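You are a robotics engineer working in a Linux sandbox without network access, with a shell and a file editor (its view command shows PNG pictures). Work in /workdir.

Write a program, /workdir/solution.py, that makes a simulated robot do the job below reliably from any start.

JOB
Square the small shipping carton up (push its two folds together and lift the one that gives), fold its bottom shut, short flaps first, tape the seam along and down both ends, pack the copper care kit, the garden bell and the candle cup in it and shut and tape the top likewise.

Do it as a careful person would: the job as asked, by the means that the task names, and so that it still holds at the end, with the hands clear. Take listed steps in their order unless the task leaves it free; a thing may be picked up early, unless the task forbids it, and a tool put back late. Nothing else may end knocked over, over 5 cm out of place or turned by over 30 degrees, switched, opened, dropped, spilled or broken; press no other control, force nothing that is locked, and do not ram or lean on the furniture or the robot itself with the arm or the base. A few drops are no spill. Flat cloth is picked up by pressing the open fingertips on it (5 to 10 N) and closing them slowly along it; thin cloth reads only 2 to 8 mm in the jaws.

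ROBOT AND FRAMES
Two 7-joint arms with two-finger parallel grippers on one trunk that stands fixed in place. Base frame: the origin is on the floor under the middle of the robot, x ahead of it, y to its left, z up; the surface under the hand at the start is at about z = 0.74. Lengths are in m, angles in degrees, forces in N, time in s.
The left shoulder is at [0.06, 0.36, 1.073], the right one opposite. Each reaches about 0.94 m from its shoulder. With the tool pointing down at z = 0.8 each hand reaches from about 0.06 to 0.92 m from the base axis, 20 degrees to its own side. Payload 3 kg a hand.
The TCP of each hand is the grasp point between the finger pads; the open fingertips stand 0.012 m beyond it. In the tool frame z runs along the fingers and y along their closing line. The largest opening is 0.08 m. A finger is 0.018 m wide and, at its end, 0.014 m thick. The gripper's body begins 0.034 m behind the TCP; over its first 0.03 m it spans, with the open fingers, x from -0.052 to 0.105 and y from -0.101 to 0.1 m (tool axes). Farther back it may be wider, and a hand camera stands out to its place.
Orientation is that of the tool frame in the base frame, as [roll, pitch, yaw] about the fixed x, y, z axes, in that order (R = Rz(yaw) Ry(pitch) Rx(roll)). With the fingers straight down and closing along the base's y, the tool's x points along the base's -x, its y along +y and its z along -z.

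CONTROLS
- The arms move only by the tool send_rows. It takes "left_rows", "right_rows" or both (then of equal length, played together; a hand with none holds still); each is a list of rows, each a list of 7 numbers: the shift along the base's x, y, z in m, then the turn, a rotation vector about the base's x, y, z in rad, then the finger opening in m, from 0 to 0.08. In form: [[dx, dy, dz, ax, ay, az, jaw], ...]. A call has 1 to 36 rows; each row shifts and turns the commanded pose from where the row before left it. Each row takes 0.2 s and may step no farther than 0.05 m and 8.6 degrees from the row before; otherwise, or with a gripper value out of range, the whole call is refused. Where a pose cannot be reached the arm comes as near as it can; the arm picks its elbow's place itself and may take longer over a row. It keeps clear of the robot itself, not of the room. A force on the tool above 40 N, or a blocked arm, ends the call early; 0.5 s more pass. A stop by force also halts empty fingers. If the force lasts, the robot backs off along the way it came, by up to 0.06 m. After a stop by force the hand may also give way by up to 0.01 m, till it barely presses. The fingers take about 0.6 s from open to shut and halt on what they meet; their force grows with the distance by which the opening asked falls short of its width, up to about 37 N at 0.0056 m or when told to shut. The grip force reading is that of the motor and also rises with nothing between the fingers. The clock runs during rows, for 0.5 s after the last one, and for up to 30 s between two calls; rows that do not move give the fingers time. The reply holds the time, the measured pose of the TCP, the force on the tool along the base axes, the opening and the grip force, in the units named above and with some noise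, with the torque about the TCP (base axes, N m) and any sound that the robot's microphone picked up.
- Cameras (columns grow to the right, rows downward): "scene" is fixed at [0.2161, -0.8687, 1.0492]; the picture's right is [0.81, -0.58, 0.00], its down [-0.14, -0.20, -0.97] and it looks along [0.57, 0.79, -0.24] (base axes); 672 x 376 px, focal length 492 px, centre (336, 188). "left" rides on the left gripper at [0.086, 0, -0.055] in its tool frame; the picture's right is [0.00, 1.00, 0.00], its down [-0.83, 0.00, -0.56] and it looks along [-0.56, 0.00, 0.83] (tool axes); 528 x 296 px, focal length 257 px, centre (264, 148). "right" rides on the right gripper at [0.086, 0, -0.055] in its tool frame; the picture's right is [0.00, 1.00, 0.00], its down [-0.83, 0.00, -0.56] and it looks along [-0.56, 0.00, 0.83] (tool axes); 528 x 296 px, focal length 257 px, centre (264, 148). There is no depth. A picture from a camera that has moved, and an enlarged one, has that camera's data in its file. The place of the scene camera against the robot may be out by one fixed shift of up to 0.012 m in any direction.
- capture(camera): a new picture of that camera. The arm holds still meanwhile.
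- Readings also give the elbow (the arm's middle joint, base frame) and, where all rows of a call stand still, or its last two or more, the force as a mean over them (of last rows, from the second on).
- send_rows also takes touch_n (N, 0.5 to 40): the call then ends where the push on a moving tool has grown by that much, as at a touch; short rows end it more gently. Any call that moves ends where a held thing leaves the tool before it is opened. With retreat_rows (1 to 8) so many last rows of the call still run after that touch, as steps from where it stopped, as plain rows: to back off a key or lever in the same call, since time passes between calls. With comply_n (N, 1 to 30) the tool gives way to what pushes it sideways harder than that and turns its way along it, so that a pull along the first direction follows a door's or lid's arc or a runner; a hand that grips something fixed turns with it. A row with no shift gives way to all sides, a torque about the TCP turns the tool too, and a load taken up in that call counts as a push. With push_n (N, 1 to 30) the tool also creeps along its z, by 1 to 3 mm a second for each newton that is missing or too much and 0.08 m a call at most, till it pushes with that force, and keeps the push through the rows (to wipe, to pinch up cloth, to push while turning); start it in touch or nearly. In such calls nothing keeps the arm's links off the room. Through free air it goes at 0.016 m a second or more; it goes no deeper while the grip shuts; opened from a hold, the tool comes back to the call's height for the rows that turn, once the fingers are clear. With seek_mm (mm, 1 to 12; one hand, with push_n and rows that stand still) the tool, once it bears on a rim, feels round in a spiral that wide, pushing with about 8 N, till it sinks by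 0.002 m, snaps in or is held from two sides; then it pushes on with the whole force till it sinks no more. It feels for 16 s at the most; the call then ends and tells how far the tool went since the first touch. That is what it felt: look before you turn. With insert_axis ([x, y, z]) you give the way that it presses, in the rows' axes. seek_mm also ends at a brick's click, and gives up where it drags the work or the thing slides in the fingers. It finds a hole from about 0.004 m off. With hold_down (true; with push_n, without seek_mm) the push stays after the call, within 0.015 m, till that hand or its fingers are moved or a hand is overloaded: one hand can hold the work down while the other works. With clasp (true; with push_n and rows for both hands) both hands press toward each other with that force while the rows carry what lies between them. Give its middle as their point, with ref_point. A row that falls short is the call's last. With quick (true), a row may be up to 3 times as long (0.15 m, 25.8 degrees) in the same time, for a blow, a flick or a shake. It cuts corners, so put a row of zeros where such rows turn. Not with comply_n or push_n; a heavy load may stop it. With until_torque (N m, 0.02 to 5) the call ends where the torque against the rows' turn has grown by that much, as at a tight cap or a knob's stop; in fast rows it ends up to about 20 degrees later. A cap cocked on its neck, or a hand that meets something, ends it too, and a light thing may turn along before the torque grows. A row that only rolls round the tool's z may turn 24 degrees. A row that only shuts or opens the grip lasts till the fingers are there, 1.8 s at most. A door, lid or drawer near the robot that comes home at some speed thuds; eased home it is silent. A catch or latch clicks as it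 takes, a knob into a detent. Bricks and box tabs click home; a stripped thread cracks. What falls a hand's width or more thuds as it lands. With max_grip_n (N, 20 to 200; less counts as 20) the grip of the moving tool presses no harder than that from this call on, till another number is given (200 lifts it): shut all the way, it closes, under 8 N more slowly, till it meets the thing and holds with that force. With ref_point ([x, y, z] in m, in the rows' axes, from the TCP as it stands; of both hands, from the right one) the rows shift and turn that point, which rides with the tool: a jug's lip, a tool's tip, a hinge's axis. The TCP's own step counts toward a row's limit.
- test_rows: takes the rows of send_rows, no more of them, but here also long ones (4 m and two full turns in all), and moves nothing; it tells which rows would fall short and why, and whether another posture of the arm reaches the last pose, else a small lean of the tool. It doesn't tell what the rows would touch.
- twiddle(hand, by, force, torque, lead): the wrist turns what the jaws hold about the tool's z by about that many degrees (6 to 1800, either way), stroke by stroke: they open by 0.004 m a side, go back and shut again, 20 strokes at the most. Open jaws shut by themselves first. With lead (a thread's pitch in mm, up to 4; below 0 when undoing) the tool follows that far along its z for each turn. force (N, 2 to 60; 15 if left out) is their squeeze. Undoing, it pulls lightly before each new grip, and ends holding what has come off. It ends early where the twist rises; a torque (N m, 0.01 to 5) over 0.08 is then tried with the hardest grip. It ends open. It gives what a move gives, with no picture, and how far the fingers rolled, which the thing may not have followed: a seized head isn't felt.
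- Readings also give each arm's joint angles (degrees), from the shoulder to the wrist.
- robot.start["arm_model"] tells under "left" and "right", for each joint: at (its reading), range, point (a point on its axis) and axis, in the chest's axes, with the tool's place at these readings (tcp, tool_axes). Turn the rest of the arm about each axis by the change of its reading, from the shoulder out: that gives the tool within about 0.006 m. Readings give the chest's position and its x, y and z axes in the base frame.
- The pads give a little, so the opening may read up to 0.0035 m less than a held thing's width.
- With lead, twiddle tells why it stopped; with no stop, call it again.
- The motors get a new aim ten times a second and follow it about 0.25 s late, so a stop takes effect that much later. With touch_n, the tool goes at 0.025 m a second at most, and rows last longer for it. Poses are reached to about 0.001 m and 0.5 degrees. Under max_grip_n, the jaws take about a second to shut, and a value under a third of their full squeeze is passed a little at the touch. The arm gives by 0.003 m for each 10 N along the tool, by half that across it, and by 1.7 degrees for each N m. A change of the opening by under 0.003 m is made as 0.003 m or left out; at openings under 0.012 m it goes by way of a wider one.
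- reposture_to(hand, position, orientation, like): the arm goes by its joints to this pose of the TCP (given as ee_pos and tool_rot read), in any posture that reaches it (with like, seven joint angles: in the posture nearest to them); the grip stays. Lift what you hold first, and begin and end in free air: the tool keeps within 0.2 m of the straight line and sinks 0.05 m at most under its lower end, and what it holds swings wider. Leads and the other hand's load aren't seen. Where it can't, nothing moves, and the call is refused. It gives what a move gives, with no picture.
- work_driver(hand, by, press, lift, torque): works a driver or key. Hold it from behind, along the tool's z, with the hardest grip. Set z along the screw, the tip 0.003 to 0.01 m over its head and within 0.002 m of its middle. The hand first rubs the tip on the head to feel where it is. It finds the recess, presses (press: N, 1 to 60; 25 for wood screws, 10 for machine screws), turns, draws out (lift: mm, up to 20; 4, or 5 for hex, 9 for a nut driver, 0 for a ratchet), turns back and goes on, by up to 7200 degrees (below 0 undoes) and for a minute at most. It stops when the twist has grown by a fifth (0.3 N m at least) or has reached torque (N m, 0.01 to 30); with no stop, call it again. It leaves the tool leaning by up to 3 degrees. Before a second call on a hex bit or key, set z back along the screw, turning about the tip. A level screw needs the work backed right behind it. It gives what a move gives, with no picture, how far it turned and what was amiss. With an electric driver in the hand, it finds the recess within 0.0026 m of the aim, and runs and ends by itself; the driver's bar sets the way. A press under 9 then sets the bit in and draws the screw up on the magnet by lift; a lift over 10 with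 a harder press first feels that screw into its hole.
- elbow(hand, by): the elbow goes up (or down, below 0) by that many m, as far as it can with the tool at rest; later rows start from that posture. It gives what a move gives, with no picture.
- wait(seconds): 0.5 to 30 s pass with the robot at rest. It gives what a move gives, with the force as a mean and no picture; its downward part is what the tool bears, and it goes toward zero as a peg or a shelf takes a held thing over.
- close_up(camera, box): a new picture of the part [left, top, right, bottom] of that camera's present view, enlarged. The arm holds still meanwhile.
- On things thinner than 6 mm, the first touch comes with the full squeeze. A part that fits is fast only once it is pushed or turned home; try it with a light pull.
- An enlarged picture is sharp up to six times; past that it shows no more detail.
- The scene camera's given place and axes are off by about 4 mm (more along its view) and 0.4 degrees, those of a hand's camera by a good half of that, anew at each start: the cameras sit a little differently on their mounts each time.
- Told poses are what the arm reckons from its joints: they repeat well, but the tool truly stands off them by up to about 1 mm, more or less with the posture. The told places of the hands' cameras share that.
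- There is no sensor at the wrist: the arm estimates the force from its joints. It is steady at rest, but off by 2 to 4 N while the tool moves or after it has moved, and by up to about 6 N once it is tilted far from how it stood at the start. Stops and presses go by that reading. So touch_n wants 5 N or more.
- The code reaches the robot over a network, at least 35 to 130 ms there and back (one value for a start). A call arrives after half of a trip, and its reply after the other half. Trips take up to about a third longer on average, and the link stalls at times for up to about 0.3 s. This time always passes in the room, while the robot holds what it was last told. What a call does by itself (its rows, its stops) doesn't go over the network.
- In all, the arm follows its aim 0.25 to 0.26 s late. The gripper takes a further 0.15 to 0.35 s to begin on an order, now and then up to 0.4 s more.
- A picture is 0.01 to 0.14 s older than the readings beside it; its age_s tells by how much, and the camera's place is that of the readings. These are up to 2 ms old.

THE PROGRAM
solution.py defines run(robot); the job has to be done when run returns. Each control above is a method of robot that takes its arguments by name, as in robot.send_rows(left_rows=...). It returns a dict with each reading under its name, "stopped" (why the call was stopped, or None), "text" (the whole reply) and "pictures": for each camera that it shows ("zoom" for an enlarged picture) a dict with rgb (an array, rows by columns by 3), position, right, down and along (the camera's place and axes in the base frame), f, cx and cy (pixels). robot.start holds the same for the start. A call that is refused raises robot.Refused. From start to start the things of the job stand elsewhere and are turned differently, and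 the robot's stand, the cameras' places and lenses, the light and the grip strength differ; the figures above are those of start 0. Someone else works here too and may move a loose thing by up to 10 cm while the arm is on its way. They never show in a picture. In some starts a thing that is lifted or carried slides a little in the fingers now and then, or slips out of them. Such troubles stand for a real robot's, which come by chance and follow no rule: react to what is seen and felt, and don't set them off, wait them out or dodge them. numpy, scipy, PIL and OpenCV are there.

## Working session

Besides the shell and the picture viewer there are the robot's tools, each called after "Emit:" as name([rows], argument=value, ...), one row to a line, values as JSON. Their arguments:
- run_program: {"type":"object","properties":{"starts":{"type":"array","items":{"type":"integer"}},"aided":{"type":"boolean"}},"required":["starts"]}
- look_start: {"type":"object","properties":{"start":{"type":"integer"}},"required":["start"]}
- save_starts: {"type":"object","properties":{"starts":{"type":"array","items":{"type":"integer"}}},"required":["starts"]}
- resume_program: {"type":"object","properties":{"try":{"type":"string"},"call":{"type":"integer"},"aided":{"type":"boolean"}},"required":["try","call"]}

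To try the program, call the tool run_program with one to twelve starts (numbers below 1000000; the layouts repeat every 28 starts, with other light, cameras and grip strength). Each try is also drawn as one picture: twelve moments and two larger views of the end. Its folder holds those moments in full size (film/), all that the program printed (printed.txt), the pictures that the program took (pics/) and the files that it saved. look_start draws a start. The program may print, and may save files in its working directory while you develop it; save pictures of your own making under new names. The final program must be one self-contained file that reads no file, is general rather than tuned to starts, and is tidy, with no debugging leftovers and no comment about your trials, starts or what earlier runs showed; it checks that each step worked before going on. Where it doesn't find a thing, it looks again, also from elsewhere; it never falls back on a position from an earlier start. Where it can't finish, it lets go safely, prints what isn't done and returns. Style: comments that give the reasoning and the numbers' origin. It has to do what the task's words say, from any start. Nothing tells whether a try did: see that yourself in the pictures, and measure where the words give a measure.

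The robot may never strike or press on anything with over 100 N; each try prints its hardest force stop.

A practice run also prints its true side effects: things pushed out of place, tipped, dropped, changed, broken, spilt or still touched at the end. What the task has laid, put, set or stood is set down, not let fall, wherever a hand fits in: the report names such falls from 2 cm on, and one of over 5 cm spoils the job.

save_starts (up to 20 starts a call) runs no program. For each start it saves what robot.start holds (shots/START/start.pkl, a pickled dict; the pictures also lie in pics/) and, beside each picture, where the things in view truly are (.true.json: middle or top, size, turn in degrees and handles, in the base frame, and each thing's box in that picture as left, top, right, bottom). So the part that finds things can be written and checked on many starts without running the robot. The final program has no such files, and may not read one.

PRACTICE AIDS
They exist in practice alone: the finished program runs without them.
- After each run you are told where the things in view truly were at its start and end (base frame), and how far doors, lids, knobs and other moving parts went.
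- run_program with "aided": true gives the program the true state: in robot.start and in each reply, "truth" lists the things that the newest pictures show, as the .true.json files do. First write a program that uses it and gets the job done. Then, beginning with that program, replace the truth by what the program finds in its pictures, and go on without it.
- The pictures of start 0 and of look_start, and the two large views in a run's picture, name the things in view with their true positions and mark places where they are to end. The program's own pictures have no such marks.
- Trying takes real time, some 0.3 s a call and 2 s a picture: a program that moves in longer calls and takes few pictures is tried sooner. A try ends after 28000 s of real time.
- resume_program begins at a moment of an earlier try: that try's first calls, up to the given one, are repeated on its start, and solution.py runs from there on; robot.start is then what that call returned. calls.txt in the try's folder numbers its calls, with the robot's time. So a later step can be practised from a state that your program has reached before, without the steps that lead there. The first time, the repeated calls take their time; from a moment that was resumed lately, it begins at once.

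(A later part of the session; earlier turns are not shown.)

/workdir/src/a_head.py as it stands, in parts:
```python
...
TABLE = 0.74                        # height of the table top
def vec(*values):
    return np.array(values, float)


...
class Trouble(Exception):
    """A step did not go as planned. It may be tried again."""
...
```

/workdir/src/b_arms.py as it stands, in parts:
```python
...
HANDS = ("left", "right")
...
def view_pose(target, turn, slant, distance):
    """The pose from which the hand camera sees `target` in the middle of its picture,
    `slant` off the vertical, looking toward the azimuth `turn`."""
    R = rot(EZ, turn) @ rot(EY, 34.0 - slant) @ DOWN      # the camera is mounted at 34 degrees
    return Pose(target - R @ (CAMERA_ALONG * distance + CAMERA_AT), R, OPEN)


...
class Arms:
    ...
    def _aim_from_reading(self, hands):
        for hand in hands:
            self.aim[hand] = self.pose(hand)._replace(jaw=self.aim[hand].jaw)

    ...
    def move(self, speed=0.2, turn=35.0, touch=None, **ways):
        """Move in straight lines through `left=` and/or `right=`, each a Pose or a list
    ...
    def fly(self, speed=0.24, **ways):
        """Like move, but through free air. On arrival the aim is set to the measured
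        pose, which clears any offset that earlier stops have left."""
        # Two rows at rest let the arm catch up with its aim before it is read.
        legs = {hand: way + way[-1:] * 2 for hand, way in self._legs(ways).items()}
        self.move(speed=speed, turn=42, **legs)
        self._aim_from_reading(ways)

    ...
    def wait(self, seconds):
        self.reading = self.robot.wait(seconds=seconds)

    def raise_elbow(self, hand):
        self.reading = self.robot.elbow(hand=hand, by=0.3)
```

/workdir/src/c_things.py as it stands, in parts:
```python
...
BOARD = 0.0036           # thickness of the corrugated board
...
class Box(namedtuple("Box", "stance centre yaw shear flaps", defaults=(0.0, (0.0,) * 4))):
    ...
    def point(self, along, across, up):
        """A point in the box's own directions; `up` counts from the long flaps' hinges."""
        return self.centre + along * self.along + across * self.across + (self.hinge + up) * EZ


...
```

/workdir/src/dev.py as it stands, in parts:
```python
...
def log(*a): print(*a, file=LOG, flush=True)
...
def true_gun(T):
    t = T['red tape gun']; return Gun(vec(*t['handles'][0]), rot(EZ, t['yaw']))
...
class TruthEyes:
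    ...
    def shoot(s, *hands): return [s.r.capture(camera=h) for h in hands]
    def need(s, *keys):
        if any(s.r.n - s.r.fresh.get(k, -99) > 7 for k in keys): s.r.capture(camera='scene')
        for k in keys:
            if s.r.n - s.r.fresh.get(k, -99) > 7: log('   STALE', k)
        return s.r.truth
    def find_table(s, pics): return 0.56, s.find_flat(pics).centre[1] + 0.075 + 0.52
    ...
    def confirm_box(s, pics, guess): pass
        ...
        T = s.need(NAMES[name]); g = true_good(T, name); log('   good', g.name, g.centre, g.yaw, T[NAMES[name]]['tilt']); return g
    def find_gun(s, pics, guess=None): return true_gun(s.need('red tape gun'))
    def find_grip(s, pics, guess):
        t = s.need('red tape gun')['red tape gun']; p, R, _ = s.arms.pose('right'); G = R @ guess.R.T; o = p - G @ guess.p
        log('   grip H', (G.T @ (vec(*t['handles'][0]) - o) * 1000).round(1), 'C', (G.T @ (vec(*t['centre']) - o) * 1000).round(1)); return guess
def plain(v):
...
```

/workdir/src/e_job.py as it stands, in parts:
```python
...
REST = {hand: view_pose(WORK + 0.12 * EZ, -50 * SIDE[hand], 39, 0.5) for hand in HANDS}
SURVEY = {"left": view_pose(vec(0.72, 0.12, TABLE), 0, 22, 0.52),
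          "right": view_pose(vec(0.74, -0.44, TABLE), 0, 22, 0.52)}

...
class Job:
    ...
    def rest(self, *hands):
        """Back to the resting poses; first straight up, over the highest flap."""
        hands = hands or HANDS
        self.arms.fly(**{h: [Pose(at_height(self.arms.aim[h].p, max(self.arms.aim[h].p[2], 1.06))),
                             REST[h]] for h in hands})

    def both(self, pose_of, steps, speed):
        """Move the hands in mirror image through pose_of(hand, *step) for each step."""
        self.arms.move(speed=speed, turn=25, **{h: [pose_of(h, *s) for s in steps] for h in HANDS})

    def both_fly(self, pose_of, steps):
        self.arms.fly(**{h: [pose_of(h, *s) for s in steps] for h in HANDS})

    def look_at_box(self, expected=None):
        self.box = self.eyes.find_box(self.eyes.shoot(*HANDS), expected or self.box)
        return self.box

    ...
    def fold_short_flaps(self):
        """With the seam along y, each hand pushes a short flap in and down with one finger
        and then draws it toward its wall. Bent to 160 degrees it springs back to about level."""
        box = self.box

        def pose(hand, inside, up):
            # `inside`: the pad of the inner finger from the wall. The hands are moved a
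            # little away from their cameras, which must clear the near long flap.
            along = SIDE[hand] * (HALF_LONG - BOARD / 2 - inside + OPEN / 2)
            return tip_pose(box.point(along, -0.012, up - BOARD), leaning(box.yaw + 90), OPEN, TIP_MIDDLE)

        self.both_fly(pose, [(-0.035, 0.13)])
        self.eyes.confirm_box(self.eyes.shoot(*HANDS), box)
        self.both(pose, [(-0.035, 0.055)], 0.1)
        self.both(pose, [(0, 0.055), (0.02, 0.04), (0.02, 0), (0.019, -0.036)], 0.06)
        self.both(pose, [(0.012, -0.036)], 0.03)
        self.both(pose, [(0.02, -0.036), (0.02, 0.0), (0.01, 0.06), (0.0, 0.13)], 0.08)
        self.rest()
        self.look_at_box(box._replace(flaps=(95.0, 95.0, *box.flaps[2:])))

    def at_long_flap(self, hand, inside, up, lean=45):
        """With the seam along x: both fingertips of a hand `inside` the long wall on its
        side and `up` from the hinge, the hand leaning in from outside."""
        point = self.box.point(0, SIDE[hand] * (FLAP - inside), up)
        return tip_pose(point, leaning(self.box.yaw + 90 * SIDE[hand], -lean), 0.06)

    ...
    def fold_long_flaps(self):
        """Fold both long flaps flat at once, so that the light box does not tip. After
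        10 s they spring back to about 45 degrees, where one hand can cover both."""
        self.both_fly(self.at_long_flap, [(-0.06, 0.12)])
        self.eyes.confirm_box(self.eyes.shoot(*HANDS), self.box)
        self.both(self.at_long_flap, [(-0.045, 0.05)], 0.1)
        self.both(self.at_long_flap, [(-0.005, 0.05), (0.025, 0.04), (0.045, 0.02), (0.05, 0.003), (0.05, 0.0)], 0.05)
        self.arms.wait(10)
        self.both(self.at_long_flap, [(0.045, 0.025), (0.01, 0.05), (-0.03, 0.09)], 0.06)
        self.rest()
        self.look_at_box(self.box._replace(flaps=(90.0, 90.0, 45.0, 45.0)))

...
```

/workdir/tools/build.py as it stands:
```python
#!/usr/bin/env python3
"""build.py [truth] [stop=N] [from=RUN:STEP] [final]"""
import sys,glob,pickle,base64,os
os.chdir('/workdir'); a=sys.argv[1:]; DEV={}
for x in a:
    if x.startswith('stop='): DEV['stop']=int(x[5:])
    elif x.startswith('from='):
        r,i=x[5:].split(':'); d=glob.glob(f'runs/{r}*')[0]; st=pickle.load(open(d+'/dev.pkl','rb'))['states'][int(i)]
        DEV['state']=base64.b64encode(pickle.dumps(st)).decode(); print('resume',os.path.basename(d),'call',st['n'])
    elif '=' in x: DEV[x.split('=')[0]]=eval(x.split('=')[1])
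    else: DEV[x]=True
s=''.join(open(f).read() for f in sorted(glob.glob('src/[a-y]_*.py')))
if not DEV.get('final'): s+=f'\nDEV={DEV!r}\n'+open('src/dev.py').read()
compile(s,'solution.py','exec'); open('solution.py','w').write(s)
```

Emit:
run_program(starts=[13], aided=true)

```text
start 13: the program ran to its end; ended at 2 s after 4 calls; force stops 0; side effects: none; picture: runs/050_start13/film.png
truly, at the start (base frame, m): small shipping carton middle [0.686, -0.186, 0.742], turned -65.0 degrees; copper care kit middle [0.888, 0.166, 0.756], turned 173.0 degrees; small shipping carton inside top [0.64, -0.206, 0.818], turned -65.0 degrees; garden bell middle [0.72, 0.054, 0.765], turned 139.0 degrees; candle cup middle [0.665, 0.185, 0.759], turned -45.0 degrees; small shipping carton back bottom flap middle [0.663, -0.361, 0.751], turned to 0.0 degrees (shut 90.0, open 0.0); small shipping carton front bottom flap middle [0.6, -0.225, 0.742], turned to 0.0 degrees (shut 90.0, open 0.0); small shipping carton left bottom flap middle [0.589, -0.191, 0.748], turned to 0.0 degrees (shut 90.0, open 0.0); small shipping carton right bottom flap middle [0.681, -0.391, 0.744], turned to -0.0 degrees (shut 90.0, open 0.0); small shipping carton back wall middle [0.748, -0.322, 0.751], turned to 178.0 degrees (shut 90.0, open 0.0); small shipping carton left wall middle [0.671, -0.154, 0.748], turned to 2.0 degrees (shut 90.0, open 0.0); small shipping carton right wall middle [0.763, -0.354, 0.744], turned to 2.0 degrees (shut 90.0, open 0.0); small shipping carton back top flap middle [0.833, -0.283, 0.751], turned to 0.0 degrees (shut 90.0, open 0.0); small shipping carton front top flap middle [0.771, -0.146, 0.742], turned to 0.0 degrees (shut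 90.0, open 0.0); small shipping carton left top flap middle [0.753, -0.116, 0.748], turned to 0.0 degrees (shut 90.0, open 0.0)
truly, at the end (base frame, m): small shipping carton middle [0.686, -0.186, 0.742], turned -65.0 degrees; copper care kit middle [0.888, 0.166, 0.756], turned 173.0 degrees; small shipping carton inside top [0.64, -0.206, 0.818], turned -65.0 degrees; garden bell middle [0.72, 0.054, 0.765], turned 139.0 degrees; candle cup middle [0.665, 0.185, 0.759], turned -45.0 degrees; small shipping carton back bottom flap middle [0.663, -0.361, 0.751], turned to 0.0 degrees (shut 90.0, open 0.0); small shipping carton right bottom flap middle [0.681, -0.391, 0.744], turned to -0.0 degrees (shut 90.0, open 0.0); small shipping carton back wall middle [0.748, -0.322, 0.751], turned to 178.0 degrees (shut 90.0, open 0.0); small shipping carton right wall middle [0.763, -0.354, 0.744], turned to 2.0 degrees (shut 90.0, open 0.0)
truly, parts that move: small shipping carton back bottom flap turns from 90 (shut) to 0 (open) degrees: 0 at the start, 0 to 0 on the way, 0 at the end; small shipping carton front bottom flap turns from 90 (shut) to 0 (open) degrees: 0 at the start, 0 to 0 on the way, 0 at the end; small shipping carton left bottom flap turns from 90 (shut) to 0 (open) degrees: 0 at the start, 0 to 0 on the way, 0 at the end; small shipping carton right bottom flap turns from 90 (shut) to 0 (open) degrees: -0 at the start, -0 to -0 on the way, -0 at the end; small shipping carton back wall turns from 90 (shut) to 0 (open) degrees: 178 at the start, 178 to 178 on the way, 178 at the end; small shipping carton left wall turns from 90 (shut) to 0 (open) degrees: 2 at the start, 2 to 2 on the way, 2 at the end; small shipping carton right wall turns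 from 90 (shut) to 0 (open) degrees: 2 at the start, 2 to 2 on the way, 2 at the end; small shipping carton back top flap turns from 90 (shut) to 0 (open) degrees: 0 at the start, 0 to 0 on the way, 0 at the end
FAILED 0 find the things call 4 KeyError('red tape gun')
```

```bash
cd /workdir && python3 - <<'E'
s=open('src/e_job.py').read()
s=s.replace('view_pose(vec(0.72, 0.12, TABLE), 0, 22, 0.52)','view_pose(vec(0.75, 0.12, TABLE), 0, 22, 0.57)').replace('view_pose(vec(0.74, -0.44, TABLE), 0, 22, 0.52)','view_pose(vec(0.75, -0.44, TABLE), 0, 22, 0.57)')
open('src/e_job.py','w').write(s)
s=open('src/dev.py').read()
s=s.replace("""    def find_gun(s, pics, guess=None): return true_gun(s.need('red tape gun'))""","""    def find_gun(s, pics, guess=None):
        if 'red tape gun' not in s.r.truth:
            s.arms.fly(right=view_pose(vec(0.72, -0.6, 0.74), 0, 22, 0.4)); s.shoot('right')
        return true_gun(s.need('red tape gun'))""")
s=s.replace("""    def need(s, *keys):
""","""    def need(s, *keys):
        if 'c' not in s.r.truth and keys[0] == 'c':
            s.r.capture(camera='scene')
            if 'c' not in s.r.truth: s.arms.fly(right=view_pose(vec(0.72, -0.25, 0.74), 0, 22, 0.4)); s.shoot('right')
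""")
open('src/dev.py','w').write(s)
E
tools/build.py truth stop=6
```

```text
(no output)
```

Emit:
run_program(starts=[13], aided=true)

```text
start 13: the program ran to its end; ended at 149 s after 78 calls; force stops 0; side effects: none; picture: runs/051_start13/film.png
truly, at the start (base frame, m): small shipping carton middle [0.686, -0.186, 0.742], turned -65.0 degrees; copper care kit middle [0.888, 0.166, 0.756], turned 173.0 degrees; small shipping carton inside top [0.64, -0.206, 0.818], turned -65.0 degrees; garden bell middle [0.72, 0.054, 0.765], turned 139.0 degrees; candle cup middle [0.665, 0.185, 0.759], turned -45.0 degrees; small shipping carton back bottom flap middle [0.663, -0.361, 0.751], turned to 0.0 degrees (shut 90.0, open 0.0); small shipping carton front bottom flap middle [0.6, -0.225, 0.742], turned to 0.0 degrees (shut 90.0, open 0.0); small shipping carton left bottom flap middle [0.589, -0.191, 0.748], turned to 0.0 degrees (shut 90.0, open 0.0); small shipping carton right bottom flap middle [0.681, -0.391, 0.744], turned to -0.0 degrees (shut 90.0, open 0.0); small shipping carton back wall middle [0.748, -0.322, 0.751], turned to 178.0 degrees (shut 90.0, open 0.0); small shipping carton left wall middle [0.671, -0.154, 0.748], turned to 2.0 degrees (shut 90.0, open 0.0); small shipping carton right wall middle [0.763, -0.354, 0.744], turned to 2.0 degrees (shut 90.0, open 0.0); small shipping carton back top flap middle [0.833, -0.283, 0.751], turned to 0.0 degrees (shut 90.0, open 0.0); small shipping carton front top flap middle [0.771, -0.146, 0.742], turned to 0.0 degrees (shut 90.0, open 0.0); small shipping carton left top flap middle [0.753, -0.116, 0.748], turned to 0.0 degrees (shut 90.0, open 0.0)
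truly, at the end (base frame, m): small shipping carton middle [0.599, -0.1, 0.871], turned -90.0 degrees; copper care kit middle [0.6, 0.277, 0.756], turned 90.0 degrees; small shipping carton inside top [0.676, -0.099, 0.921], turned -90.0 degrees; garden bell middle [0.766, 0.197, 0.765], turned 139.0 degrees; candle cup middle [0.665, 0.185, 0.759], turned -45.0 degrees; small shipping carton left bottom flap middle [0.676, 0.012, 0.961], turned to -0.0 degrees (shut 90.0, open 0.0); small shipping carton right bottom flap middle [0.677, -0.212, 0.961], turned to 0.0 degrees (shut 90.0, open 0.0); small shipping carton front bottom flap middle [0.6, -0.1, 0.965], turned to 0.1 degrees (shut 90.0, open 0.0); small shipping carton left wall middle [0.676, 0.012, 0.871], turned to 89.4 degrees (shut 90.0, open 0.0); small shipping carton back bottom flap middle [0.753, -0.1, 0.965], turned to 0.0 degrees (shut 90.0, open 0.0); small shipping carton right wall middle [0.677, -0.212, 0.871], turned to 89.4 degrees (shut 90.0, open 0.0); small shipping carton back wall middle [0.753, -0.1, 0.871], turned to 90.6 degrees (shut 90.0, open 0.0); small shipping carton left top flap middle [0.676, 0.012, 0.782], turned to -0.0 degrees (shut 90.0, open 0.0); small shipping carton right top flap middle [0.677, -0.212, 0.782], turned to 0.0 degrees (shut 90.0, open 0.0)
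truly, parts that move: small shipping carton back bottom flap turns from 90 (shut) to 0 (open) degrees: 0 at the start, 0 to 0 on the way, 0 at the end; small shipping carton front bottom flap turns from 90 (shut) to 0 (open) degrees: 0 at the start, 0 to 0.1 on the way, 0.1 at the end; small shipping carton left bottom flap turns from 90 (shut) to 0 (open) degrees: 0 at the start, 0 to 0 on the way, -0 at the end; small shipping carton right bottom flap turns from 90 (shut) to 0 (open) degrees: -0 at the start, -0 to -0 on the way, 0 at the end; small shipping carton back wall turns from 90 (shut) to 0 (open) degrees: 178 at the start, 49.6 to 178 on the way, 90.6 at the end; small shipping carton left wall turns from 90 (shut) to 0 (open) degrees: 2 at the start, 2 to 130.4 on the way, 89.4 at the end; small shipping carton right wall turns from 90 (shut) to 0 (open) degrees: 2 at the start, 2 to 130.4 on the way, 89.4 at the end; small shipping carton back top flap turns from 90 (shut) to 0 (open) degrees: 0 at the start, 0 to 2.4 on the way, 1.5 at the end
ok 6 calls 78
```

```bash
cd /workdir; cut -c1-230 $(ls -d runs/* | tail -1)/log.txt
```

```text
== 0 find the things (call 0)
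1 [2] survey:406 L p(0.609 0.120 1.196) F(0 -1 2) g80 q(15 16 8 78 3 98 24) R p(0.609 -0.439 1.197) F(1 -2 1) g80 q(-3 7 -5 89 -1 96 -8) 
   flat Flat(centre=array([ 0.7177, -0.254 ,  0.74  ]), yaw=115.0)
   flat Flat(centre=array([ 0.7177, -0.254 ,  0.74  ]), yaw=115.0)
4 [4] survey:410 R p(0.643 -0.600 1.039) F(0 0 -0) g80 q(-12 23 -11 90 -0 78 -23) 
   good kit [0.888 0.166 0.74 ] 173.0 0
   good bell [0.72  0.054 0.74 ] 0.0 0
   good cup [0.665 0.185 0.74 ] 0.0 0
== 1 move the goods aside (call 5)
7 [8] take:488 L p(0.720 0.053 0.866) F(-0 -2 2) g80 q(27 45 -3 81 3 54 98) 
   good bell [0.72  0.054 0.74 ] 0.0 0
9 [9] take:495 L p(0.720 0.054 0.766) F(1 -1 2) g80 q(27 56 -3 79 4 45 98) 
10 [11] take:496 L p(0.720 0.054 0.766) F(0 -1 1) g41 q(27 56 -3 79 4 45 98) 
11 [13] park_goods:520 L p(0.720 0.054 0.836) F(2 -2 1) g41 q(28 48 -4 82 3 50 98) 
12 [15] park_goods:521 L p(0.765 0.197 0.836) F(1 -1 0) g41 q(17 47 -5 83 5 50 85) 
13 [16] park_goods:522 L p(0.765 0.197 0.778) F(2 1 1) g41 q(17 54 -5 81 5 45 85) 
14 [17] park_goods:523 L p(0.765 0.196 0.766) F(2 1 0) g41 q(17 55 -5 80 6 45 85) 
15 [19] park_goods:524 L p(0.765 0.197 0.766) F(1 0 2) g80 q(17 55 -5 80 6 45 85) 
16 [23] look_at_goods:500 L p(0.609 0.120 1.196) F(2 -2 0) g80 q(16 16 8 78 3 98 24) 
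   good kit [0.888 0.166 0.74 ] 173.0 0
   good bell [0.766 0.197 0.74 ] 0.0 0
   good cup [0.665 0.185 0.74 ] 0.0 0
19 [29] take:488 L p(0.887 0.166 0.863) F(3 -1 0) g80 q(-1 62 21 66 -38 28 -153) 
   good kit [0.888 0.166 0.74 ] 173.0 0
21 [31] take:495 L p(0.888 0.165 0.764) F(2 -1 -1) g80 q(2 75 18 55 -39 24 -152) 
22 [32] take:496 L p(0.888 0.165 0.764) F(1 -1 -1) g50 q(2 75 18 55 -39 24 -152) 
23 [34] park_goods:520 L p(0.888 0.166 0.834) F(0 -2 0) g50 q(0 66 20 63 -38 27 -152) 
24 [41] park_goods:521 L p(0.601 0.277 0.834) F(2 -2 -1) g50 q(-1 24 4 125 48 40 53) 
25 [42] park_goods:521 L p(0.601 0.277 0.834) F(2 -1 1) g50 q(-1 24 4 125 48 39 53) 
26 [44] park_goods:522 L p(0.600 0.276 0.775) F(-1 -2 2) g50 q(-2 32 6 123 52 35 48) 
27 [45] park_goods:523 L p(0.600 0.276 0.764) F(3 1 2) g50 q(-2 34 6 122 53 34 47) 
28 [46] park_goods:524 L p(0.600 0.276 0.764) F(2 1 2) g80 q(-2 34 6 122 53 34 47) 
29 [50] look_at_goods:500 L p(0.610 0.120 1.196) F(3 -0 0) g80 q(12 16 12 78 1 97 24) 
   good kit [0.6   0.277 0.74 ] 90.0 0
   good bell [0.766 0.197 0.74 ] 0.0 0
   good cup [0.665 0.185 0.74 ] 0.0 0
== 2 slide the carton into place (call 30)
31 [53] slide_flat:534 R p(0.640 -0.254 1.040) F(0 0 1) g80 q(8 16 2 100 2 76 9) 
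   flat Flat(centre=array([ 0.7177, -0.254 ,  0.74  ]), yaw=115.0)
33 [55] slide_flat:545 R p(0.718 -0.255 0.777) F(-0 -1 1) g80 q(7 45 2 98 -2 37 -2) 
34 [56] slide_flat:547 R p(0.719 -0.254 0.764) F(-4 -2 12) g80 q(7 46 2 98 -3 36 -2) 
35 [58] slide_flat:548 R p(0.682 -0.185 0.764) F(2 -3 10) g80 q(18 44 -3 103 3 33 26) 
36 [59] slide_flat:549 R p(0.680 -0.185 0.852) F(0 -0 -0) g80 q(19 33 -3 106 2 41 27) 
37 [61] slide_flat:534 R p(0.602 -0.184 1.039) F(1 -2 -0) g80 q(17 12 0 106 3 74 16) 
   flat Flat(centre=array([ 0.6796, -0.187 ,  0.74  ]), yaw=92.0)
== 3 calibrate the cameras (call 38)
39 [64] rest:390 L p(0.535 0.072 1.202) F(2 -1 0) g80 q(13 -4 17 105 3 74 -21) R p(0.536 -0.272 1.201) F(0 -0 0) g80 q(14 -16 -4 118 2 74 -40) 
42 [67] calibrate:560 L p(0.619 -0.137 0.941) F(2 0 1) g80 q(32 48 13 65 -5 71 53) 
44 [71] calibrate:560 L p(0.698 -0.022 0.987) F(1 -2 1) g80 q(14 44 27 69 -21 72 -59) 
46 [74] rest:390 L p(0.535 0.072 1.201) F(2 0 0) g80 q(4 -5 26 106 4 74 -21) 
47 [77] calibrate:560 R p(0.620 -0.177 0.941) F(0 0 -0) g80 q(17 18 1 113 3 54 25) 
49 [81] calibrate:560 R p(0.698 -0.291 0.988) F(-1 -0 0) g80 q(-2 21 10 103 -7 56 -89) 
51 [84] rest:390 R p(0.536 -0.272 1.201) F(-0 -0 -0) g80 q(-3 -17 10 118 7 75 -44) 
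   flat Flat(centre=array([ 0.6796, -0.187 ,  0.74  ]), yaw=92.0)
== 4 square the carton up (call 51)
52 [87] square:579 L p(0.672 0.023 0.832) F(2 -2 1) g50 q(8 45 23 93 -18 44 -50) R p(0.686 -0.397 0.831) F(0 -1 -0) g50 q(-10 33 6 109 3 38 -100) 
55 [88] square:583 L p(0.673 0.017 0.753) F(1 0 1) g50 q(10 55 21 89 -20 38 -50) R p(0.687 -0.391 0.761) F(-0 -0 1) g50 q(-8 42 4 107 4 32 -100) 
56 [90] square:584 L p(0.675 0.008 0.753) F(-2 12 4) g50 q(12 56 20 86 -20 40 -49) R p(0.686 -0.382 0.762) F(1 -15 1) g50 q(-6 42 4 107 4 32 -98) 
57 [93] square:585 L p(0.674 0.015 0.752) F(1 7 5) g50 q(11 55 20 88 -20 38 -49) R p(0.686 -0.366 0.831) F(-1 -10 -0) g50 q(-6 33 5 110 3 38 -96) 
58 [94] square:589 L p(0.674 0.010 0.756) F(2 4 -0) g50 q(-11 63 41 97 -10 21 -70) 
59 [97] square:590 R p(0.681 -0.215 0.897) F(1 -2 6) g50 q(4 27 8 108 2 44 -81) 
60 [102] square:592 L p(0.667 0.154 1.025) F(1 -3 1) g50 q(-37 27 57 108 -4 50 -69) 
61 [103] square:595 R p(0.678 -0.147 0.872) F(-1 -0 2) g50 q(10 32 9 105 -0 42 -74) 
62 [124] square:596 L p(0.667 0.153 1.024) F(3 -2 0) g50 q(-37 27 57 108 -4 50 -69) R p(0.678 -0.147 0.872) F(0 -0 2) g50 q(10 32 9 105 0 42 -74) 
63 [127] square:597 R p(0.684 -0.317 0.989) F(2 0 -0) g50 q(-4 18 8 107 3 55 -91) 
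64 [129] rest:390 L p(0.535 0.072 1.201) F(2 -1 1) g80 q(-40 -11 65 106 13 75 -28) R p(0.536 -0.271 1.201) F(0 -0 -0) g80 q(-2 -17 10 118 6 75 -44) 
   box lying (0.6780 -0.1305) yaw 92.0 shear -4.5 flaps (-0 0 0 0) tilt 0
== 5 stand it up (call 66)
67 [133] turn_between_hands:617 L p(0.668 0.027 0.906) F(0 -1 3) g50 q(-32 63 72 108 82 -3 -193) R p(0.679 -0.291 0.906) F(2 -0 1) g50 q(1 27 -8 116 87 63 -182) 
70 [135] turn_between_hands:619 L p(0.668 0.012 0.846) F(0 -2 0) g50 q(-31 82 77 104 71 -13 -197) R p(0.679 -0.276 0.846) F(2 1 1) g50 q(1 34 -6 114 91 61 -188) 
71 [136] turn_between_hands:620 L p(0.669 -0.004 0.846) F(0 4 1) g50 q(-30 83 77 104 64 -15 -190) R p(0.679 -0.262 0.846) F(4 -6 1) g50 q(2 34 -5 115 92 60 -188) 
72 [141] turn_between_hands:621 L p(0.707 0.029 0.899) F(0 6 2) g50 q(-5 64 30 63 39 82 -62) R p(0.708 -0.230 0.900) F(2 -6 1) g50 q(-0 58 -6 65 58 106 -78) 
73 [142] turn_between_hands:622 L p(0.708 0.029 0.876) F(-0 7 6) g50 q(-4 67 30 62 39 81 -63) R p(0.708 -0.229 0.877) F(2 -7 4) g50 q(0 60 -8 64 59 105 -79) 
74 [144] turn_between_hands:623 L p(0.707 0.043 0.876) F(-1 -3 1) g50 q(-6 66 30 64 38 82 -64) R p(0.707 -0.244 0.876) F(3 1 0) g50 q(-1 61 -8 63 58 107 -80) 
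75 [146] turn_between_hands:624 L p(0.706 0.088 1.075) F(-0 -2 0) g50 q(-13 48 33 68 42 92 -54) R p(0.708 -0.288 1.076) F(2 1 1) g50 q(-6 47 -8 60 60 120 -67) 
76 [148] rest:390 L p(0.536 0.070 1.201) F(1 -1 2) g80 q(-4 -5 33 106 5 74 -22) R p(0.536 -0.271 1.201) F(-0 -1 -0) g80 q(16 -17 -6 118 1 74 -40) 
   box inverted (0.6765 -0.1000) yaw 90.0 shear 0.6 flaps (-0 0 0 0) tilt 90
```

```bash
cd /workdir && python3 - <<'E'
s=open('src/b_arms.py').read()
s=s.replace('''    def raise_elbow(self''','''    def take_posture(self, hand, joints):
        """The elbow drifts with every move. Bring it back, the hand staying where it is."""
        if np.abs(vec(*self.reading[hand + "_joint angles"]) - joints).max() > 8:
            try:
                self.reading = self.robot.reposture_to(
                    hand=hand, position=self.reading[hand + "_ee_pos"],
                    orientation=self.reading[hand + "_tool_rot"], like=list(joints))
            except self.robot.Refused:
                self.raise_elbow(hand)
            self._aim_from_reading([hand])

    def raise_elbow(self''')
open('src/b_arms.py','w').write(s)
s=open('src/e_job.py').read()
s=s.replace('''                             REST[h]] for h in hands})
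''','''                             REST[h]] for h in hands})
        for hand in hands:
            self.arms.take_posture(hand, REST_JOINTS[hand])
''')
s=s.replace('''SURVEY = {''','''REST_JOINTS = {"left": (8, -5, 22, 106, 3, 74, -21), "right": (2, -17, 6, 118, 5, 75, -43)}
SURVEY = {''')
open('src/e_job.py','w').write(s)
E
tools/build.py truth from=051:6 stop=13; tail -3 runs/051*/calls.txt
cat > tools/lg.sh <<'E'
#!/bin/bash
# log of a run: lg.sh [run-prefix] [from-regex] ; joints dropped unless Q=1
cd /workdir; d=$(ls -d runs/${1:-}* | tail -1)
if [ -n "$2" ]; then sed -n "/$2/,\$p" $d/log.txt; else cat $d/log.txt; fi | if [ -z "$Q" ]; then sed -E 's/ q\([^)]*\)//g'; else cat; fi | sed -E 's/0\.([0-9]{3})/.\1/g' | cut -c1-260
E
chmod +x tools/lg.sh
```

```text
resume 051_start13 call 78
76 148.4 s send_rows
77 148.5 s capture
78 148.5 s capture
```

Emit:
resume_program(try="051_start13", call=78, aided=true)

```text
start 13: the program ran to its end; ended at 188 s after 29 calls; force stops 1, the hardest at 52 N; side effects: ship carton back bottom is still touched; ship carton front bottom is still touched; picture: runs/052_start13/film.png
truly, at the start (base frame, m): small shipping carton middle [0.686, -0.186, 0.742], turned -65.0 degrees; copper care kit middle [0.888, 0.166, 0.756], turned 173.0 degrees; small shipping carton inside top [0.64, -0.206, 0.818], turned -65.0 degrees; garden bell middle [0.72, 0.054, 0.765], turned 139.0 degrees; candle cup middle [0.665, 0.185, 0.759], turned -45.0 degrees; small shipping carton back bottom flap middle [0.663, -0.361, 0.751], turned to 0.0 degrees (shut 90.0, open 0.0); small shipping carton front bottom flap middle [0.6, -0.225, 0.742], turned to 0.0 degrees (shut 90.0, open 0.0); small shipping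 carton left bottom flap middle [0.589, -0.191, 0.748], turned to 0.0 degrees (shut 90.0, open 0.0); small shipping carton right bottom flap middle [0.681, -0.391, 0.744], turned to -0.0 degrees (shut 90.0, open 0.0); small shipping carton back wall middle [0.748, -0.322, 0.751], turned to 178.0 degrees (shut 90.0, open 0.0); small shipping carton left wall middle [0.671, -0.154, 0.748], turned to 2.0 degrees (shut 90.0, open 0.0); small shipping carton right wall middle [0.763, -0.354, 0.744], turned to 2.0 degrees (shut 90.0, open 0.0); small shipping carton back top flap middle [0.833, -0.283, 0.751], turned to 0.0 degrees (shut 90.0, open 0.0); small shipping carton front top flap middle [0.771, -0.146, 0.742], turned to 0.0 degrees (shut 90.0, open 0.0); small shipping carton left top flap middle [0.753, -0.116, 0.748], turned to 0.0 degrees (shut 90.0, open 0.0)
truly, at the end (base frame, m): small shipping carton middle [0.689, -0.024, 0.871], turned 179.0 degrees; copper care kit middle [0.6, 0.277, 0.756], turned 90.0 degrees; candle cup middle [0.665, 0.185, 0.759], turned -45.0 degrees; small shipping carton front bottom flap middle [0.688, -0.038, 0.963], turned to 21.1 degrees (shut 90.0, open 0.0); small shipping carton back bottom flap middle [0.686, -0.164, 0.963], turned to 21.2 degrees (shut 90.0, open 0.0); small shipping carton back wall middle [0.686, -0.178, 0.871], turned to 90.1 degrees (shut 90.0, open 0.0); small shipping carton right bottom flap middle [0.613, -0.1, 0.928], turned to 82.4 degrees (shut 90.0, open 0.0); small shipping carton right wall middle [0.576, -0.099, 0.871], turned to 89.9 degrees (shut 90.0, open 0.0); small shipping carton back top flap middle [0.686, -0.178, 0.778], turned to 0.2 degrees (shut 90.0, open 0.0); small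 shipping carton right top flap middle [0.576, -0.099, 0.782], turned to -0.0 degrees (shut 90.0, open 0.0); carton leaflet middle [1.054, -0.234, 0.873], turned -103.0 degrees
truly, parts that move: small shipping carton back bottom flap turns from 90 (shut) to 0 (open) degrees: 0 at the start, -3.8 to 21.2 on the way, 21.2 at the end; small shipping carton front bottom flap turns from 90 (shut) to 0 (open) degrees: 0 at the start, 0 to 21.2 on the way, 21.1 at the end; small shipping carton left bottom flap turns from 90 (shut) to 0 (open) degrees: 0 at the start, 0 to 154.5 on the way, 82.1 at the end; small shipping carton right bottom flap turns from 90 (shut) to 0 (open) degrees: -0 at the start, -0 to 159.1 on the way, 82.4 at the end; small shipping carton back wall turns from 90 (shut) to 0 (open) degrees: 178 at the start, 49.6 to 178 on the way, 90.1 at the end; small shipping carton left wall turns from 90 (shut) to 0 (open) degrees: 2 at the start, 2 to 130.4 on the way, 89.9 at the end; small shipping carton right wall turns from 90 (shut) to 0 (open) degrees: 2 at the start, 2 to 130.4 on the way, 89.9 at the end; small shipping carton back top flap turns from 90 (shut) to 0 (open) degrees: 0 at the start, -0.3 to 2.4 on the way, 0.2 at the end
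FAILED 8 fold the bottom's long flaps call 107 Trouble('stopped in row 10 (left hand): the force on the tool passed its limit at 52 N (the readings are from after the stop); the commanded pose is n
```

```bash
cd /workdir; tools/lg.sh
```

```text
== 6 fold the bottom's short flaps (call 78)
79 [151] fold_short_flaps:699 L p(.688 .086 1.064) F(0 -1 2) g80 R p(.688 -.285 1.064) F(-0 0 -0) g80 
82 [152] fold_short_flaps:701 L p(.689 .084 .990) F(3 0 2) g80 R p(.689 -.285 .991) F(-1 -0 2) g80 
83 [156] fold_short_flaps:702 L p(.689 .029 .902) F(4 -3 6) g80 R p(.689 -.229 .901) F(-1 1 6) g80 
84 [156] fold_short_flaps:703 L p(.687 .035 .899) F(3 -4 2) g80 R p(.688 -.235 .899) F(0 4 0) g80 
85 [160] fold_short_flaps:704 L p(.689 .050 1.065) F(2 -1 0) g80 R p(.689 -.250 1.065) F(0 -0 -0) g80 
86 [162] rest:402 L p(.535 .071 1.202) F(2 -0 2) g80 R p(.536 -.272 1.201) F(-0 -0 -0) g80 
87 [163] rest:405 L p(.535 .072 1.201) F(2 0 0) g80 
88 [164] rest:405 R p(.536 -.272 1.202) F(0 -1 0) g80 
   box inverted (.6760 -.1005) yaw 91.0 shear 1.4 flaps (81 82 0 0) tilt 90
== 7 turn the seam toward the robot (call 90)
91 [167] swivel:676 R p(.753 -.098 1.048) F(-0 0 0) g50 
94 [168] swivel:678 R p(.753 -.100 .989) F(1 -1 0) g50 
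95 [170] swivel:679 R p(.753 -.100 .989) F(1 -1 0) g3 
96 [176] swivel:681 R p(.680 -.184 .989) F(0 0 0) g3 
97 [177] swivel:682 R p(.680 -.184 .989) F(0 -0 -0) g40 
98 [178] swivel:683 R p(.680 -.183 1.049) F(2 0 -0) g40 
99 [180] rest:402 R p(.536 -.273 1.200) F(0 0 -1) g80 
100 [182] rest:405 R p(.535 -.273 1.201) F(-0 0 0) g80 
   box inverted (.6820 -.0985) yaw 0.0 shear 2.6 flaps (81 82 0 -2) tilt 90
== 8 fold the bottom's long flaps (call 102)
103 [184] fold_long_flaps:741 L p(.682 .039 1.062) F(-0 1 1) g60 R p(.682 -.236 1.061) F(2 0 1) g60 
106 [186] fold_long_flaps:743 L p(.682 .023 .992) F(1 0 2) g60 R p(.682 -.221 .992) F(2 0 1) g60 
107 [188] fold_long_flaps:744 L p(.688 -.030 .988) F(0 5 3) g60 R p(.688 -.172 .989) F(2 -6 3) g60 stopped in row 10 (left hand): the force on the tool passed its limit at 52 N (the readings are from after the stop); the commanded pose is now the measured one
Traceback (most recent call last):
  File "solution.py", line 986, in run
    step()
    ~~~~^^
  File "solution.py", line 744, in fold_long_flaps
    self.both(self.at_long_flap, [(-.005, 0.05), (.025, 0.04), (.045, 0.02), (0.05, .003), (0.05, 0.0)], 0.05)
    ~~~~~~~~~^^^^^^^^^^^^^^^^^^^^^^^^^^^^^^^^^^^^^^^^^^^^^^^^^^^^^^^^^^^^^^^^^^^^^^^^^^^^^^^^^^^^^^^^^^^^^^^^^^^^^
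  File "solution.py", line 409, in both
    self.arms.move(speed=speed, turn=25, **{h: [pose_of(h, *s) for s in steps] for h in HANDS})
    ~~~~~~~~~~~~~~^^^^^^^^^^^^^^^^^^^^^^^^^^^^^^^^^^^^^^^^^^^^^^^^^^^^^^^^^^^^^^^^^^^^^^^^^^^^^
  File "solution.py", line 193, in move
    raise Trouble(reason)
<run_path>.Trouble: stopped in row 10 (left hand): the force on the tool passed its limit at 52 N (the readings are from after the stop); the commanded pose is now the measured one
```

```bash
cd /workdir && for r in 027 028 029 030 031 032; do echo "# $r"; grep '<' runs/${r}*/printed.txt | sed -E 's/c=\[[^]]*\] //' | cut -c1-130 | head -16; done
```

```text
# 027
  <0> yaw=-90.0 tilt=90 bbf=0.0 btf=0.1 bw=96.8 fbf=0.2 ftf=0.1 lbf=-0.0 ltf=-0.0 lw=83.2 rbf=0.0 rtf=0.0 rw=83.2 
  <(0, 0.035)> yaw=-90.0 tilt=90 bbf=0.0 btf=0.1 bw=90.2 fbf=0.2 ftf=0.1 lbf=15.6 ltf=-0.0 lw=89.8 rbf=17.7 rtf=0.0 rw=89.8 
  <(0.016, 0.025)> yaw=-90.0 tilt=90 bbf=0.0 btf=1.5 bw=90.4 fbf=0.2 ftf=0.3 lbf=37.7 ltf=-0.0 lw=89.6 rbf=39.3 rtf=0.0 rw=89.6 
  <(0.016, 0.005)> yaw=-90.0 tilt=90 bbf=0.0 btf=1.2 bw=90.4 fbf=0.2 ftf=0.7 lbf=63.0 ltf=-0.0 lw=89.6 rbf=66.4 rtf=0.0 rw=89.6 
  <(0.016, -0.005)> yaw=-90.0 tilt=90 bbf=0.0 btf=1.1 bw=90.4 fbf=0.2 ftf=0.7 lbf=97.1 ltf=-0.0 lw=89.6 rbf=93.2 rtf=0.0 rw=89.6 
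  <(0.016, -0.012)> yaw=-90.0 tilt=90 bbf=0.0 btf=1.0 bw=90.4 fbf=0.2 ftf=0.9 lbf=117.8 ltf=-0.0 lw=89.6 rbf=115.0 rtf=0.0 rw=89.6
  <(0.016, -0.016)> yaw=-90.0 tilt=90 bbf=0.0 btf=1.0 bw=90.4 fbf=0.2 ftf=0.9 lbf=127.9 ltf=-0.0 lw=89.6 rbf=123.5 rtf=0.0 rw=89.6
  <rel> yaw=-90.0 tilt=90 bbf=-0.0 btf=0.7 bw=90.6 fbf=0.2 ftf=1.0 lbf=65.8 lw=89.4 rbf=63.7 rtf=0.0 rw=89.4 
# 028
  <0> yaw=-90.0 tilt=90 bbf=-0.0 btf=0.7 bw=90.6 fbf=0.2 ftf=1.0 lbf=65.8 ltf=-0.0 lw=89.4 rbf=63.7 rtf=0.0 rw=89.4 
  <yawed> yaw=180.0 tilt=90 bbf=0.1 btf=0.3 bw=92.7 fbf=0.2 ftf=0.9 lbf=65.8 ltf=-0.0 lw=87.3 rbf=63.6 rtf=0.0 rw=87.3 
  <(-0.005, 0.05)> yaw=180.0 tilt=90 bbf=5.8 fbf=6.2 lbf=65.9 rbf=63.7 
  <(0.01, 0.048)> yaw=179.0 tilt=90 bbf=6.2 fbf=6.4 lbf=65.9 rbf=63.9 
  <(0.025, 0.04)> yaw=179.0 tilt=90 bbf=5.8 fbf=6.1 lbf=65.8 rbf=63.8 
  <(0.045, 0.025)> yaw=179.0 tilt=90 bbf=5.9 fbf=5.9 lbf=65.8 rbf=63.8 
  <(0.05, 0.003)> yaw=179.0 tilt=90 bbf=5.8 fbf=6.1 lbf=65.8 rbf=63.8 
  <rel> yaw=179.0 tilt=90 bbf=5.8 btf=1.1 bw=90.2 fbf=6.1 ftf=-0.3 lbf=65.8 ltf=-0.0 lw=89.8 rbf=63.8 rtf=0.0 rw=89.8 
# 029
  <held> yaw=-90.0 tilt=90 fbf=0.2 lbf=133.2 rbf=132.9 
  <rel> yaw=-90.0 tilt=90 fbf=0.2 lbf=131.6 rbf=131.0 
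  <held> yaw=-90.0 tilt=90 fbf=0.2 lbf=133.3 rbf=133.0 
  <rel> yaw=-90.0 tilt=90 fbf=0.2 lbf=131.6 rbf=131.2 
  <held> yaw=-90.0 tilt=90 fbf=0.3 lbf=139.2 rbf=138.2 
  <rel> yaw=-89.0 tilt=87 fbf=-0.1 lbf=85.3 rbf=84.9 
  <held> yaw=-90.0 tilt=90 fbf=0.2 lbf=83.3 rbf=82.8 
  <rel> yaw=-90.0 tilt=90 fbf=0.2 lbf=84.5 rbf=82.9 
  <held> yaw=-90.0 tilt=90 fbf=0.2 lbf=84.0 rbf=82.8 
  <rel> yaw=-89.0 tilt=91 fbf=-0.6 lbf=83.2 rbf=82.8 
# 030
  <0> yaw=180.0 tilt=90 bbf=0.1 fbf=0.2 lbf=65.8 rbf=63.6 
  <press> yaw=180.0 tilt=90 bbf=0.0 fbf=-0.0 lbf=92.7 rbf=93.2 
  <(0, 0.035)> yaw=180.0 tilt=90 bbf=0.0 fbf=5.2 lbf=92.9 rbf=93.4 
  <(0.016, 0.03)> yaw=180.0 tilt=90 bbf=0.0 fbf=9.7 lbf=92.6 rbf=93.2 
  <out> yaw=-180.0 tilt=90 bbf=0.0 fbf=1.0 lbf=79.1 rbf=63.7 
  <L90> yaw=-180.0 tilt=90 bbf=0.0 fbf=1.2 lbf=67.5 rbf=63.5 
  <R90> yaw=-180.0 tilt=90 bbf=0.0 fbf=1.2 lbf=67.5 rbf=63.5 
  <rel> yaw=-180.0 tilt=90 bbf=0.0 btf=1.8 bw=92.3 fbf=1.2 lbf=67.5 lw=87.7 rbf=63.5 rtf=0.0 rw=87.7 
  <S> yaw=-166.0 tilt=90 bbf=0.0 btf=0.9 bw=91.7 fbf=1.7 lbf=65.8 lw=88.3 rbf=63.4 rtf=0.0 rw=88.3 
# 031
  <0> yaw=-90.0 tilt=90 bbf=0.0 fbf=0.2 lbf=-0.0 rbf=0.0 
  <(0, 0.055)> yaw=-90.0 tilt=90 fbf=0.2 lbf=15.9 rbf=15.5 
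  <(0.03, 0.04)> yaw=-90.0 tilt=90 fbf=0.2 lbf=50.8 rbf=49.5 
  <(0.03, 0.0)> yaw=-90.0 tilt=90 fbf=0.8 lbf=86.3 rbf=89.2 
  <(0.03, -0.02)> yaw=-90.0 tilt=90 fbf=1.5 lbf=119.6 rbf=121.2 
  <(0.025, -0.036)> yaw=-90.0 tilt=90 fbf=1.5 lbf=141.3 rbf=142.6 
  <(0.018, -0.036, 0.04)> yaw=-91.0 tilt=90 fbf=1.4 lbf=150.4 rbf=157.8 
  <(0.012, -0.036, 0.025)> yaw=-91.0 tilt=90 fbf=1.5 lbf=158.8 rbf=166.3 
  <(0.008, -0.036, 0.014)> yaw=-91.0 tilt=90 fbf=1.7 lbf=167.5 rbf=172.0 
  <rel> yaw=-93.0 tilt=90 bbf=0.0 fbf=0.8 lbf=106.5 rbf=107.1 
  <rel10> yaw=-93.0 tilt=90 bbf=0.0 fbf=0.8 lbf=106.5 rbf=107.1 
# 032
  <0> yaw=-93.0 tilt=90 bbf=0.0 fbf=0.8 lbf=106.5 rbf=107.1 
  <yawed> yaw=-180.0 tilt=90 bbf=-0.1 fbf=0.8 lbf=93.4 rbf=97.2 
  <(-0.005, 0.05)> yaw=180.0 tilt=90 bbf=8.5 fbf=8.5 lbf=93.4 rbf=97.2 
  <(0.025, 0.04)> yaw=-180.0 tilt=90 bbf=36.2 fbf=36.1 lbf=93.4 rbf=97.2 
  <(0.045, 0.02)> yaw=-180.0 tilt=90 bbf=66.6 fbf=65.7 lbf=93.4 rbf=97.2 
  <(0.05, 0.003)> yaw=-180.0 tilt=90 bbf=87.6 fbf=85.4 lbf=93.4 rbf=97.2 
  <(0.05, 0.0)> yaw=-180.0 tilt=90 bbf=90.5 fbf=88.0 lbf=93.4 rbf=97.2 
  <rel> yaw=-180.0 tilt=90 bbf=53.2 fbf=51.9 lbf=93.4 rbf=97.2 
  <S> yaw=-180.0 tilt=90 bbf=53.1 fbf=51.9 lbf=93.4 rbf=97.2 
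  <S> yaw=-180.0 tilt=90 bbf=72.1 fbf=72.2 lbf=93.3 rbf=97.1 
  <S> yaw=-180.0 tilt=90 bbf=83.3 fbf=83.5 lbf=93.3 rbf=97.1 
  <S> yaw=-180.0 tilt=90 bbf=84.4 fbf=84.5 lbf=93.3 rbf=97.1 
```

```bash
cd /workdir && python3 - <<'E'
s=open('src/e_job.py').read()
a=s.index("        self.both_fly(pose, [(-0.035, 0.13)])"); b=s.index("    def at_long_flap")
s=s[:a]+'''        for hold in (5, 15, 25):
            self.both_fly(pose, [(-0.035, 0.13)])
            self.eyes.confirm_box(self.eyes.shoot(*HANDS), box)
            self.both(pose, [(-0.035, 0.055)], 0.1)
            self.both(pose, [(0, 0.055), (0.02, 0.04), (0.02, 0), (0.019, -0.036)], 0.06)
            self.both(pose, [(0.011, -0.036)], 0.03)
            self.arms.wait(hold)
            self.both(pose, [(0.02, -0.036), (0.02, 0.0), (0.01, 0.06), (0.0, 0.13)], 0.06)
            self.rest()
            box = self.look_at_box(box._replace(flaps=(95.0, 95.0, *box.flaps[2:])))
            if min(box.flaps[:2]) > 88:
                return
        raise Trouble("the short flaps do not stay down")

'''+s[b:]
s=s.replace("box.point(along, -0.012, up - BOARD)","box.point(along, 0.012, up - BOARD)")
s=s.replace('''    def both(self, pose_of, steps, speed):
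        """Move the hands in mirror image through pose_of(hand, *step) for each step."""
        self.arms.move(speed=speed, turn=25, **{h: [pose_of(h, *s) for s in steps] for h in HANDS})
''','''    def both(self, pose_of, steps, speed, touch=None):
        """Move the hands in mirror image through pose_of(hand, *step) for each step."""
        ways = {hand: [pose_of(hand, *step) for step in steps] for hand in HANDS}
        return self.arms.move(speed=speed, turn=25, touch=touch, **ways)
''')
s=s.replace('''        self.both(self.at_long_flap, [(-0.005, 0.05), (0.025, 0.04), (0.045, 0.02), (0.05, 0.003), (0.05, 0.0)], 0.05)
''','''        if self.both(self.at_long_flap, [(-0.005, 0.05), (0.025, 0.04), (0.045, 0.02)], 0.05, touch=15):
            raise Trouble("a short flap is in the long flaps' way")
        self.both(self.at_long_flap, [(0.05, 0.003), (0.05, 0.0)], 0.05)
''')
open('src/e_job.py','w').write(s)
E
tools/build.py truth from=051:6
```

```text
resume 051_start13 call 78
```

Emit:
resume_program(try="051_start13", call=78, aided=true)

```text
start 13: the program ran to its end; ended at 239 s after 52 calls; force stops 0; side effects: ship carton back bottom is still touched; ship carton front bottom is still touched; ship gun is still touched; picture: runs/053_start13/film.png
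truly, at the start (base frame, m): small shipping carton middle [0.686, -0.186, 0.742], turned -65.0 degrees; copper care kit middle [0.888, 0.166, 0.756], turned 173.0 degrees; small shipping carton inside top [0.64, -0.206, 0.818], turned -65.0 degrees; garden bell middle [0.72, 0.054, 0.765], turned 139.0 degrees; candle cup middle [0.665, 0.185, 0.759], turned -45.0 degrees; small shipping carton back bottom flap middle [0.663, -0.361, 0.751], turned to 0.0 degrees (shut 90.0, open 0.0); small shipping carton front bottom flap middle [0.6, -0.225, 0.742], turned to 0.0 degrees (shut 90.0, open 0.0); small shipping carton left bottom flap middle [0.589, -0.191, 0.748], turned to 0.0 degrees (shut 90.0, open 0.0); small shipping carton right bottom flap middle [0.681, -0.391, 0.744], turned to -0.0 degrees (shut 90.0, open 0.0); small shipping carton back wall middle [0.748, -0.322, 0.751], turned to 178.0 degrees (shut 90.0, open 0.0); small shipping carton left wall middle [0.671, -0.154, 0.748], turned to 2.0 degrees (shut 90.0, open 0.0); small shipping carton right wall middle [0.763, -0.354, 0.744], turned to 2.0 degrees (shut 90.0, open 0.0); small shipping carton back top flap middle [0.833, -0.283, 0.751], turned to 0.0 degrees (shut 90.0, open 0.0); small shipping carton front top flap middle [0.771, -0.146, 0.742], turned to 0.0 degrees (shut 90.0, open 0.0); small shipping carton left top flap middle [0.753, -0.116, 0.748], turned to 0.0 degrees (shut 90.0, open 0.0)
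truly, at the end (base frame, m): small shipping carton middle [0.685, -0.022, 0.871], turned -180.0 degrees; copper care kit middle [0.6, 0.277, 0.756], turned 90.0 degrees; small shipping carton inside top [0.686, -0.099, 0.921], turned -180.0 degrees; garden bell middle [0.766, 0.197, 0.765], turned 139.0 degrees; candle cup middle [0.665, 0.185, 0.759], turned -45.0 degrees; small shipping carton right bottom flap middle [0.608, -0.101, 0.919], turned to 95.8 degrees (shut 90.0, open 0.0); small shipping carton right wall middle [0.57, -0.1, 0.871], turned to 87.4 degrees (shut 90.0, open 0.0); red tape gun middle [0.865, -0.264, 1.102], turned -46.0 degrees; small shipping carton back bottom flap middle [0.679, -0.138, 0.927], turned to 90.3 degrees (shut 90.0, open 0.0); small shipping carton front bottom flap middle [0.685, -0.061, 0.927], turned to 90.4 degrees (shut 90.0, open 0.0); small shipping carton back wall middle [0.679, -0.176, 0.871], turned to 92.6 degrees (shut 90.0, open 0.0); small shipping carton left bottom flap middle [0.756, -0.097, 0.921], turned to 93.5 degrees (shut 90.0, open 0.0); small shipping carton right top flap middle [0.571, -0.1, 0.781], turned to -0.0 degrees (shut 90.0, open 0.0); small shipping carton back top flap middle [0.679, -0.176, 0.778], turned to 0.7 degrees (shut 90.0, open 0.0); small shipping carton left wall middle [0.794, -0.099, 0.871], turned to 87.4 degrees (shut 90.0, open 0.0); carton leaflet middle [1.054, -0.234, 0.873], turned -103.0 degrees
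truly, parts that move: small shipping carton back bottom flap turns from 90 (shut) to 0 (open) degrees: 0 at the start, -5 to 90.3 on the way, 90.3 at the end; small shipping carton front bottom flap turns from 90 (shut) to 0 (open) degrees: 0 at the start, 0 to 90.4 on the way, 90.4 at the end; small shipping carton left bottom flap turns from 90 (shut) to 0 (open) degrees: 0 at the start, 0 to 157.4 on the way, 93.5 at the end; small shipping carton right bottom flap turns from 90 (shut) to 0 (open) degrees: -0 at the start, -0 to 161.6 on the way, 95.8 at the end; small shipping carton back wall turns from 90 (shut) to 0 (open) degrees: 178 at the start, 90.6 to 178 on the way, 92.6 at the end; small shipping carton left wall turns from 90 (shut) to 0 (open) degrees: 2 at the start, 2 to 89.4 on the way, 87.4 at the end; small shipping carton right wall turns from 90 (shut) to 0 (open) degrees: 2 at the start, 2 to 89.4 on the way, 87.4 at the end; small shipping carton back top flap turns from 90 (shut) to 0 (open) degrees: 0 at the start, -0.6 to 1.5 on the way, 0.7 at the end
FAILED 9 tape the bottom call 130 Trouble('a pose was out of reach')
```

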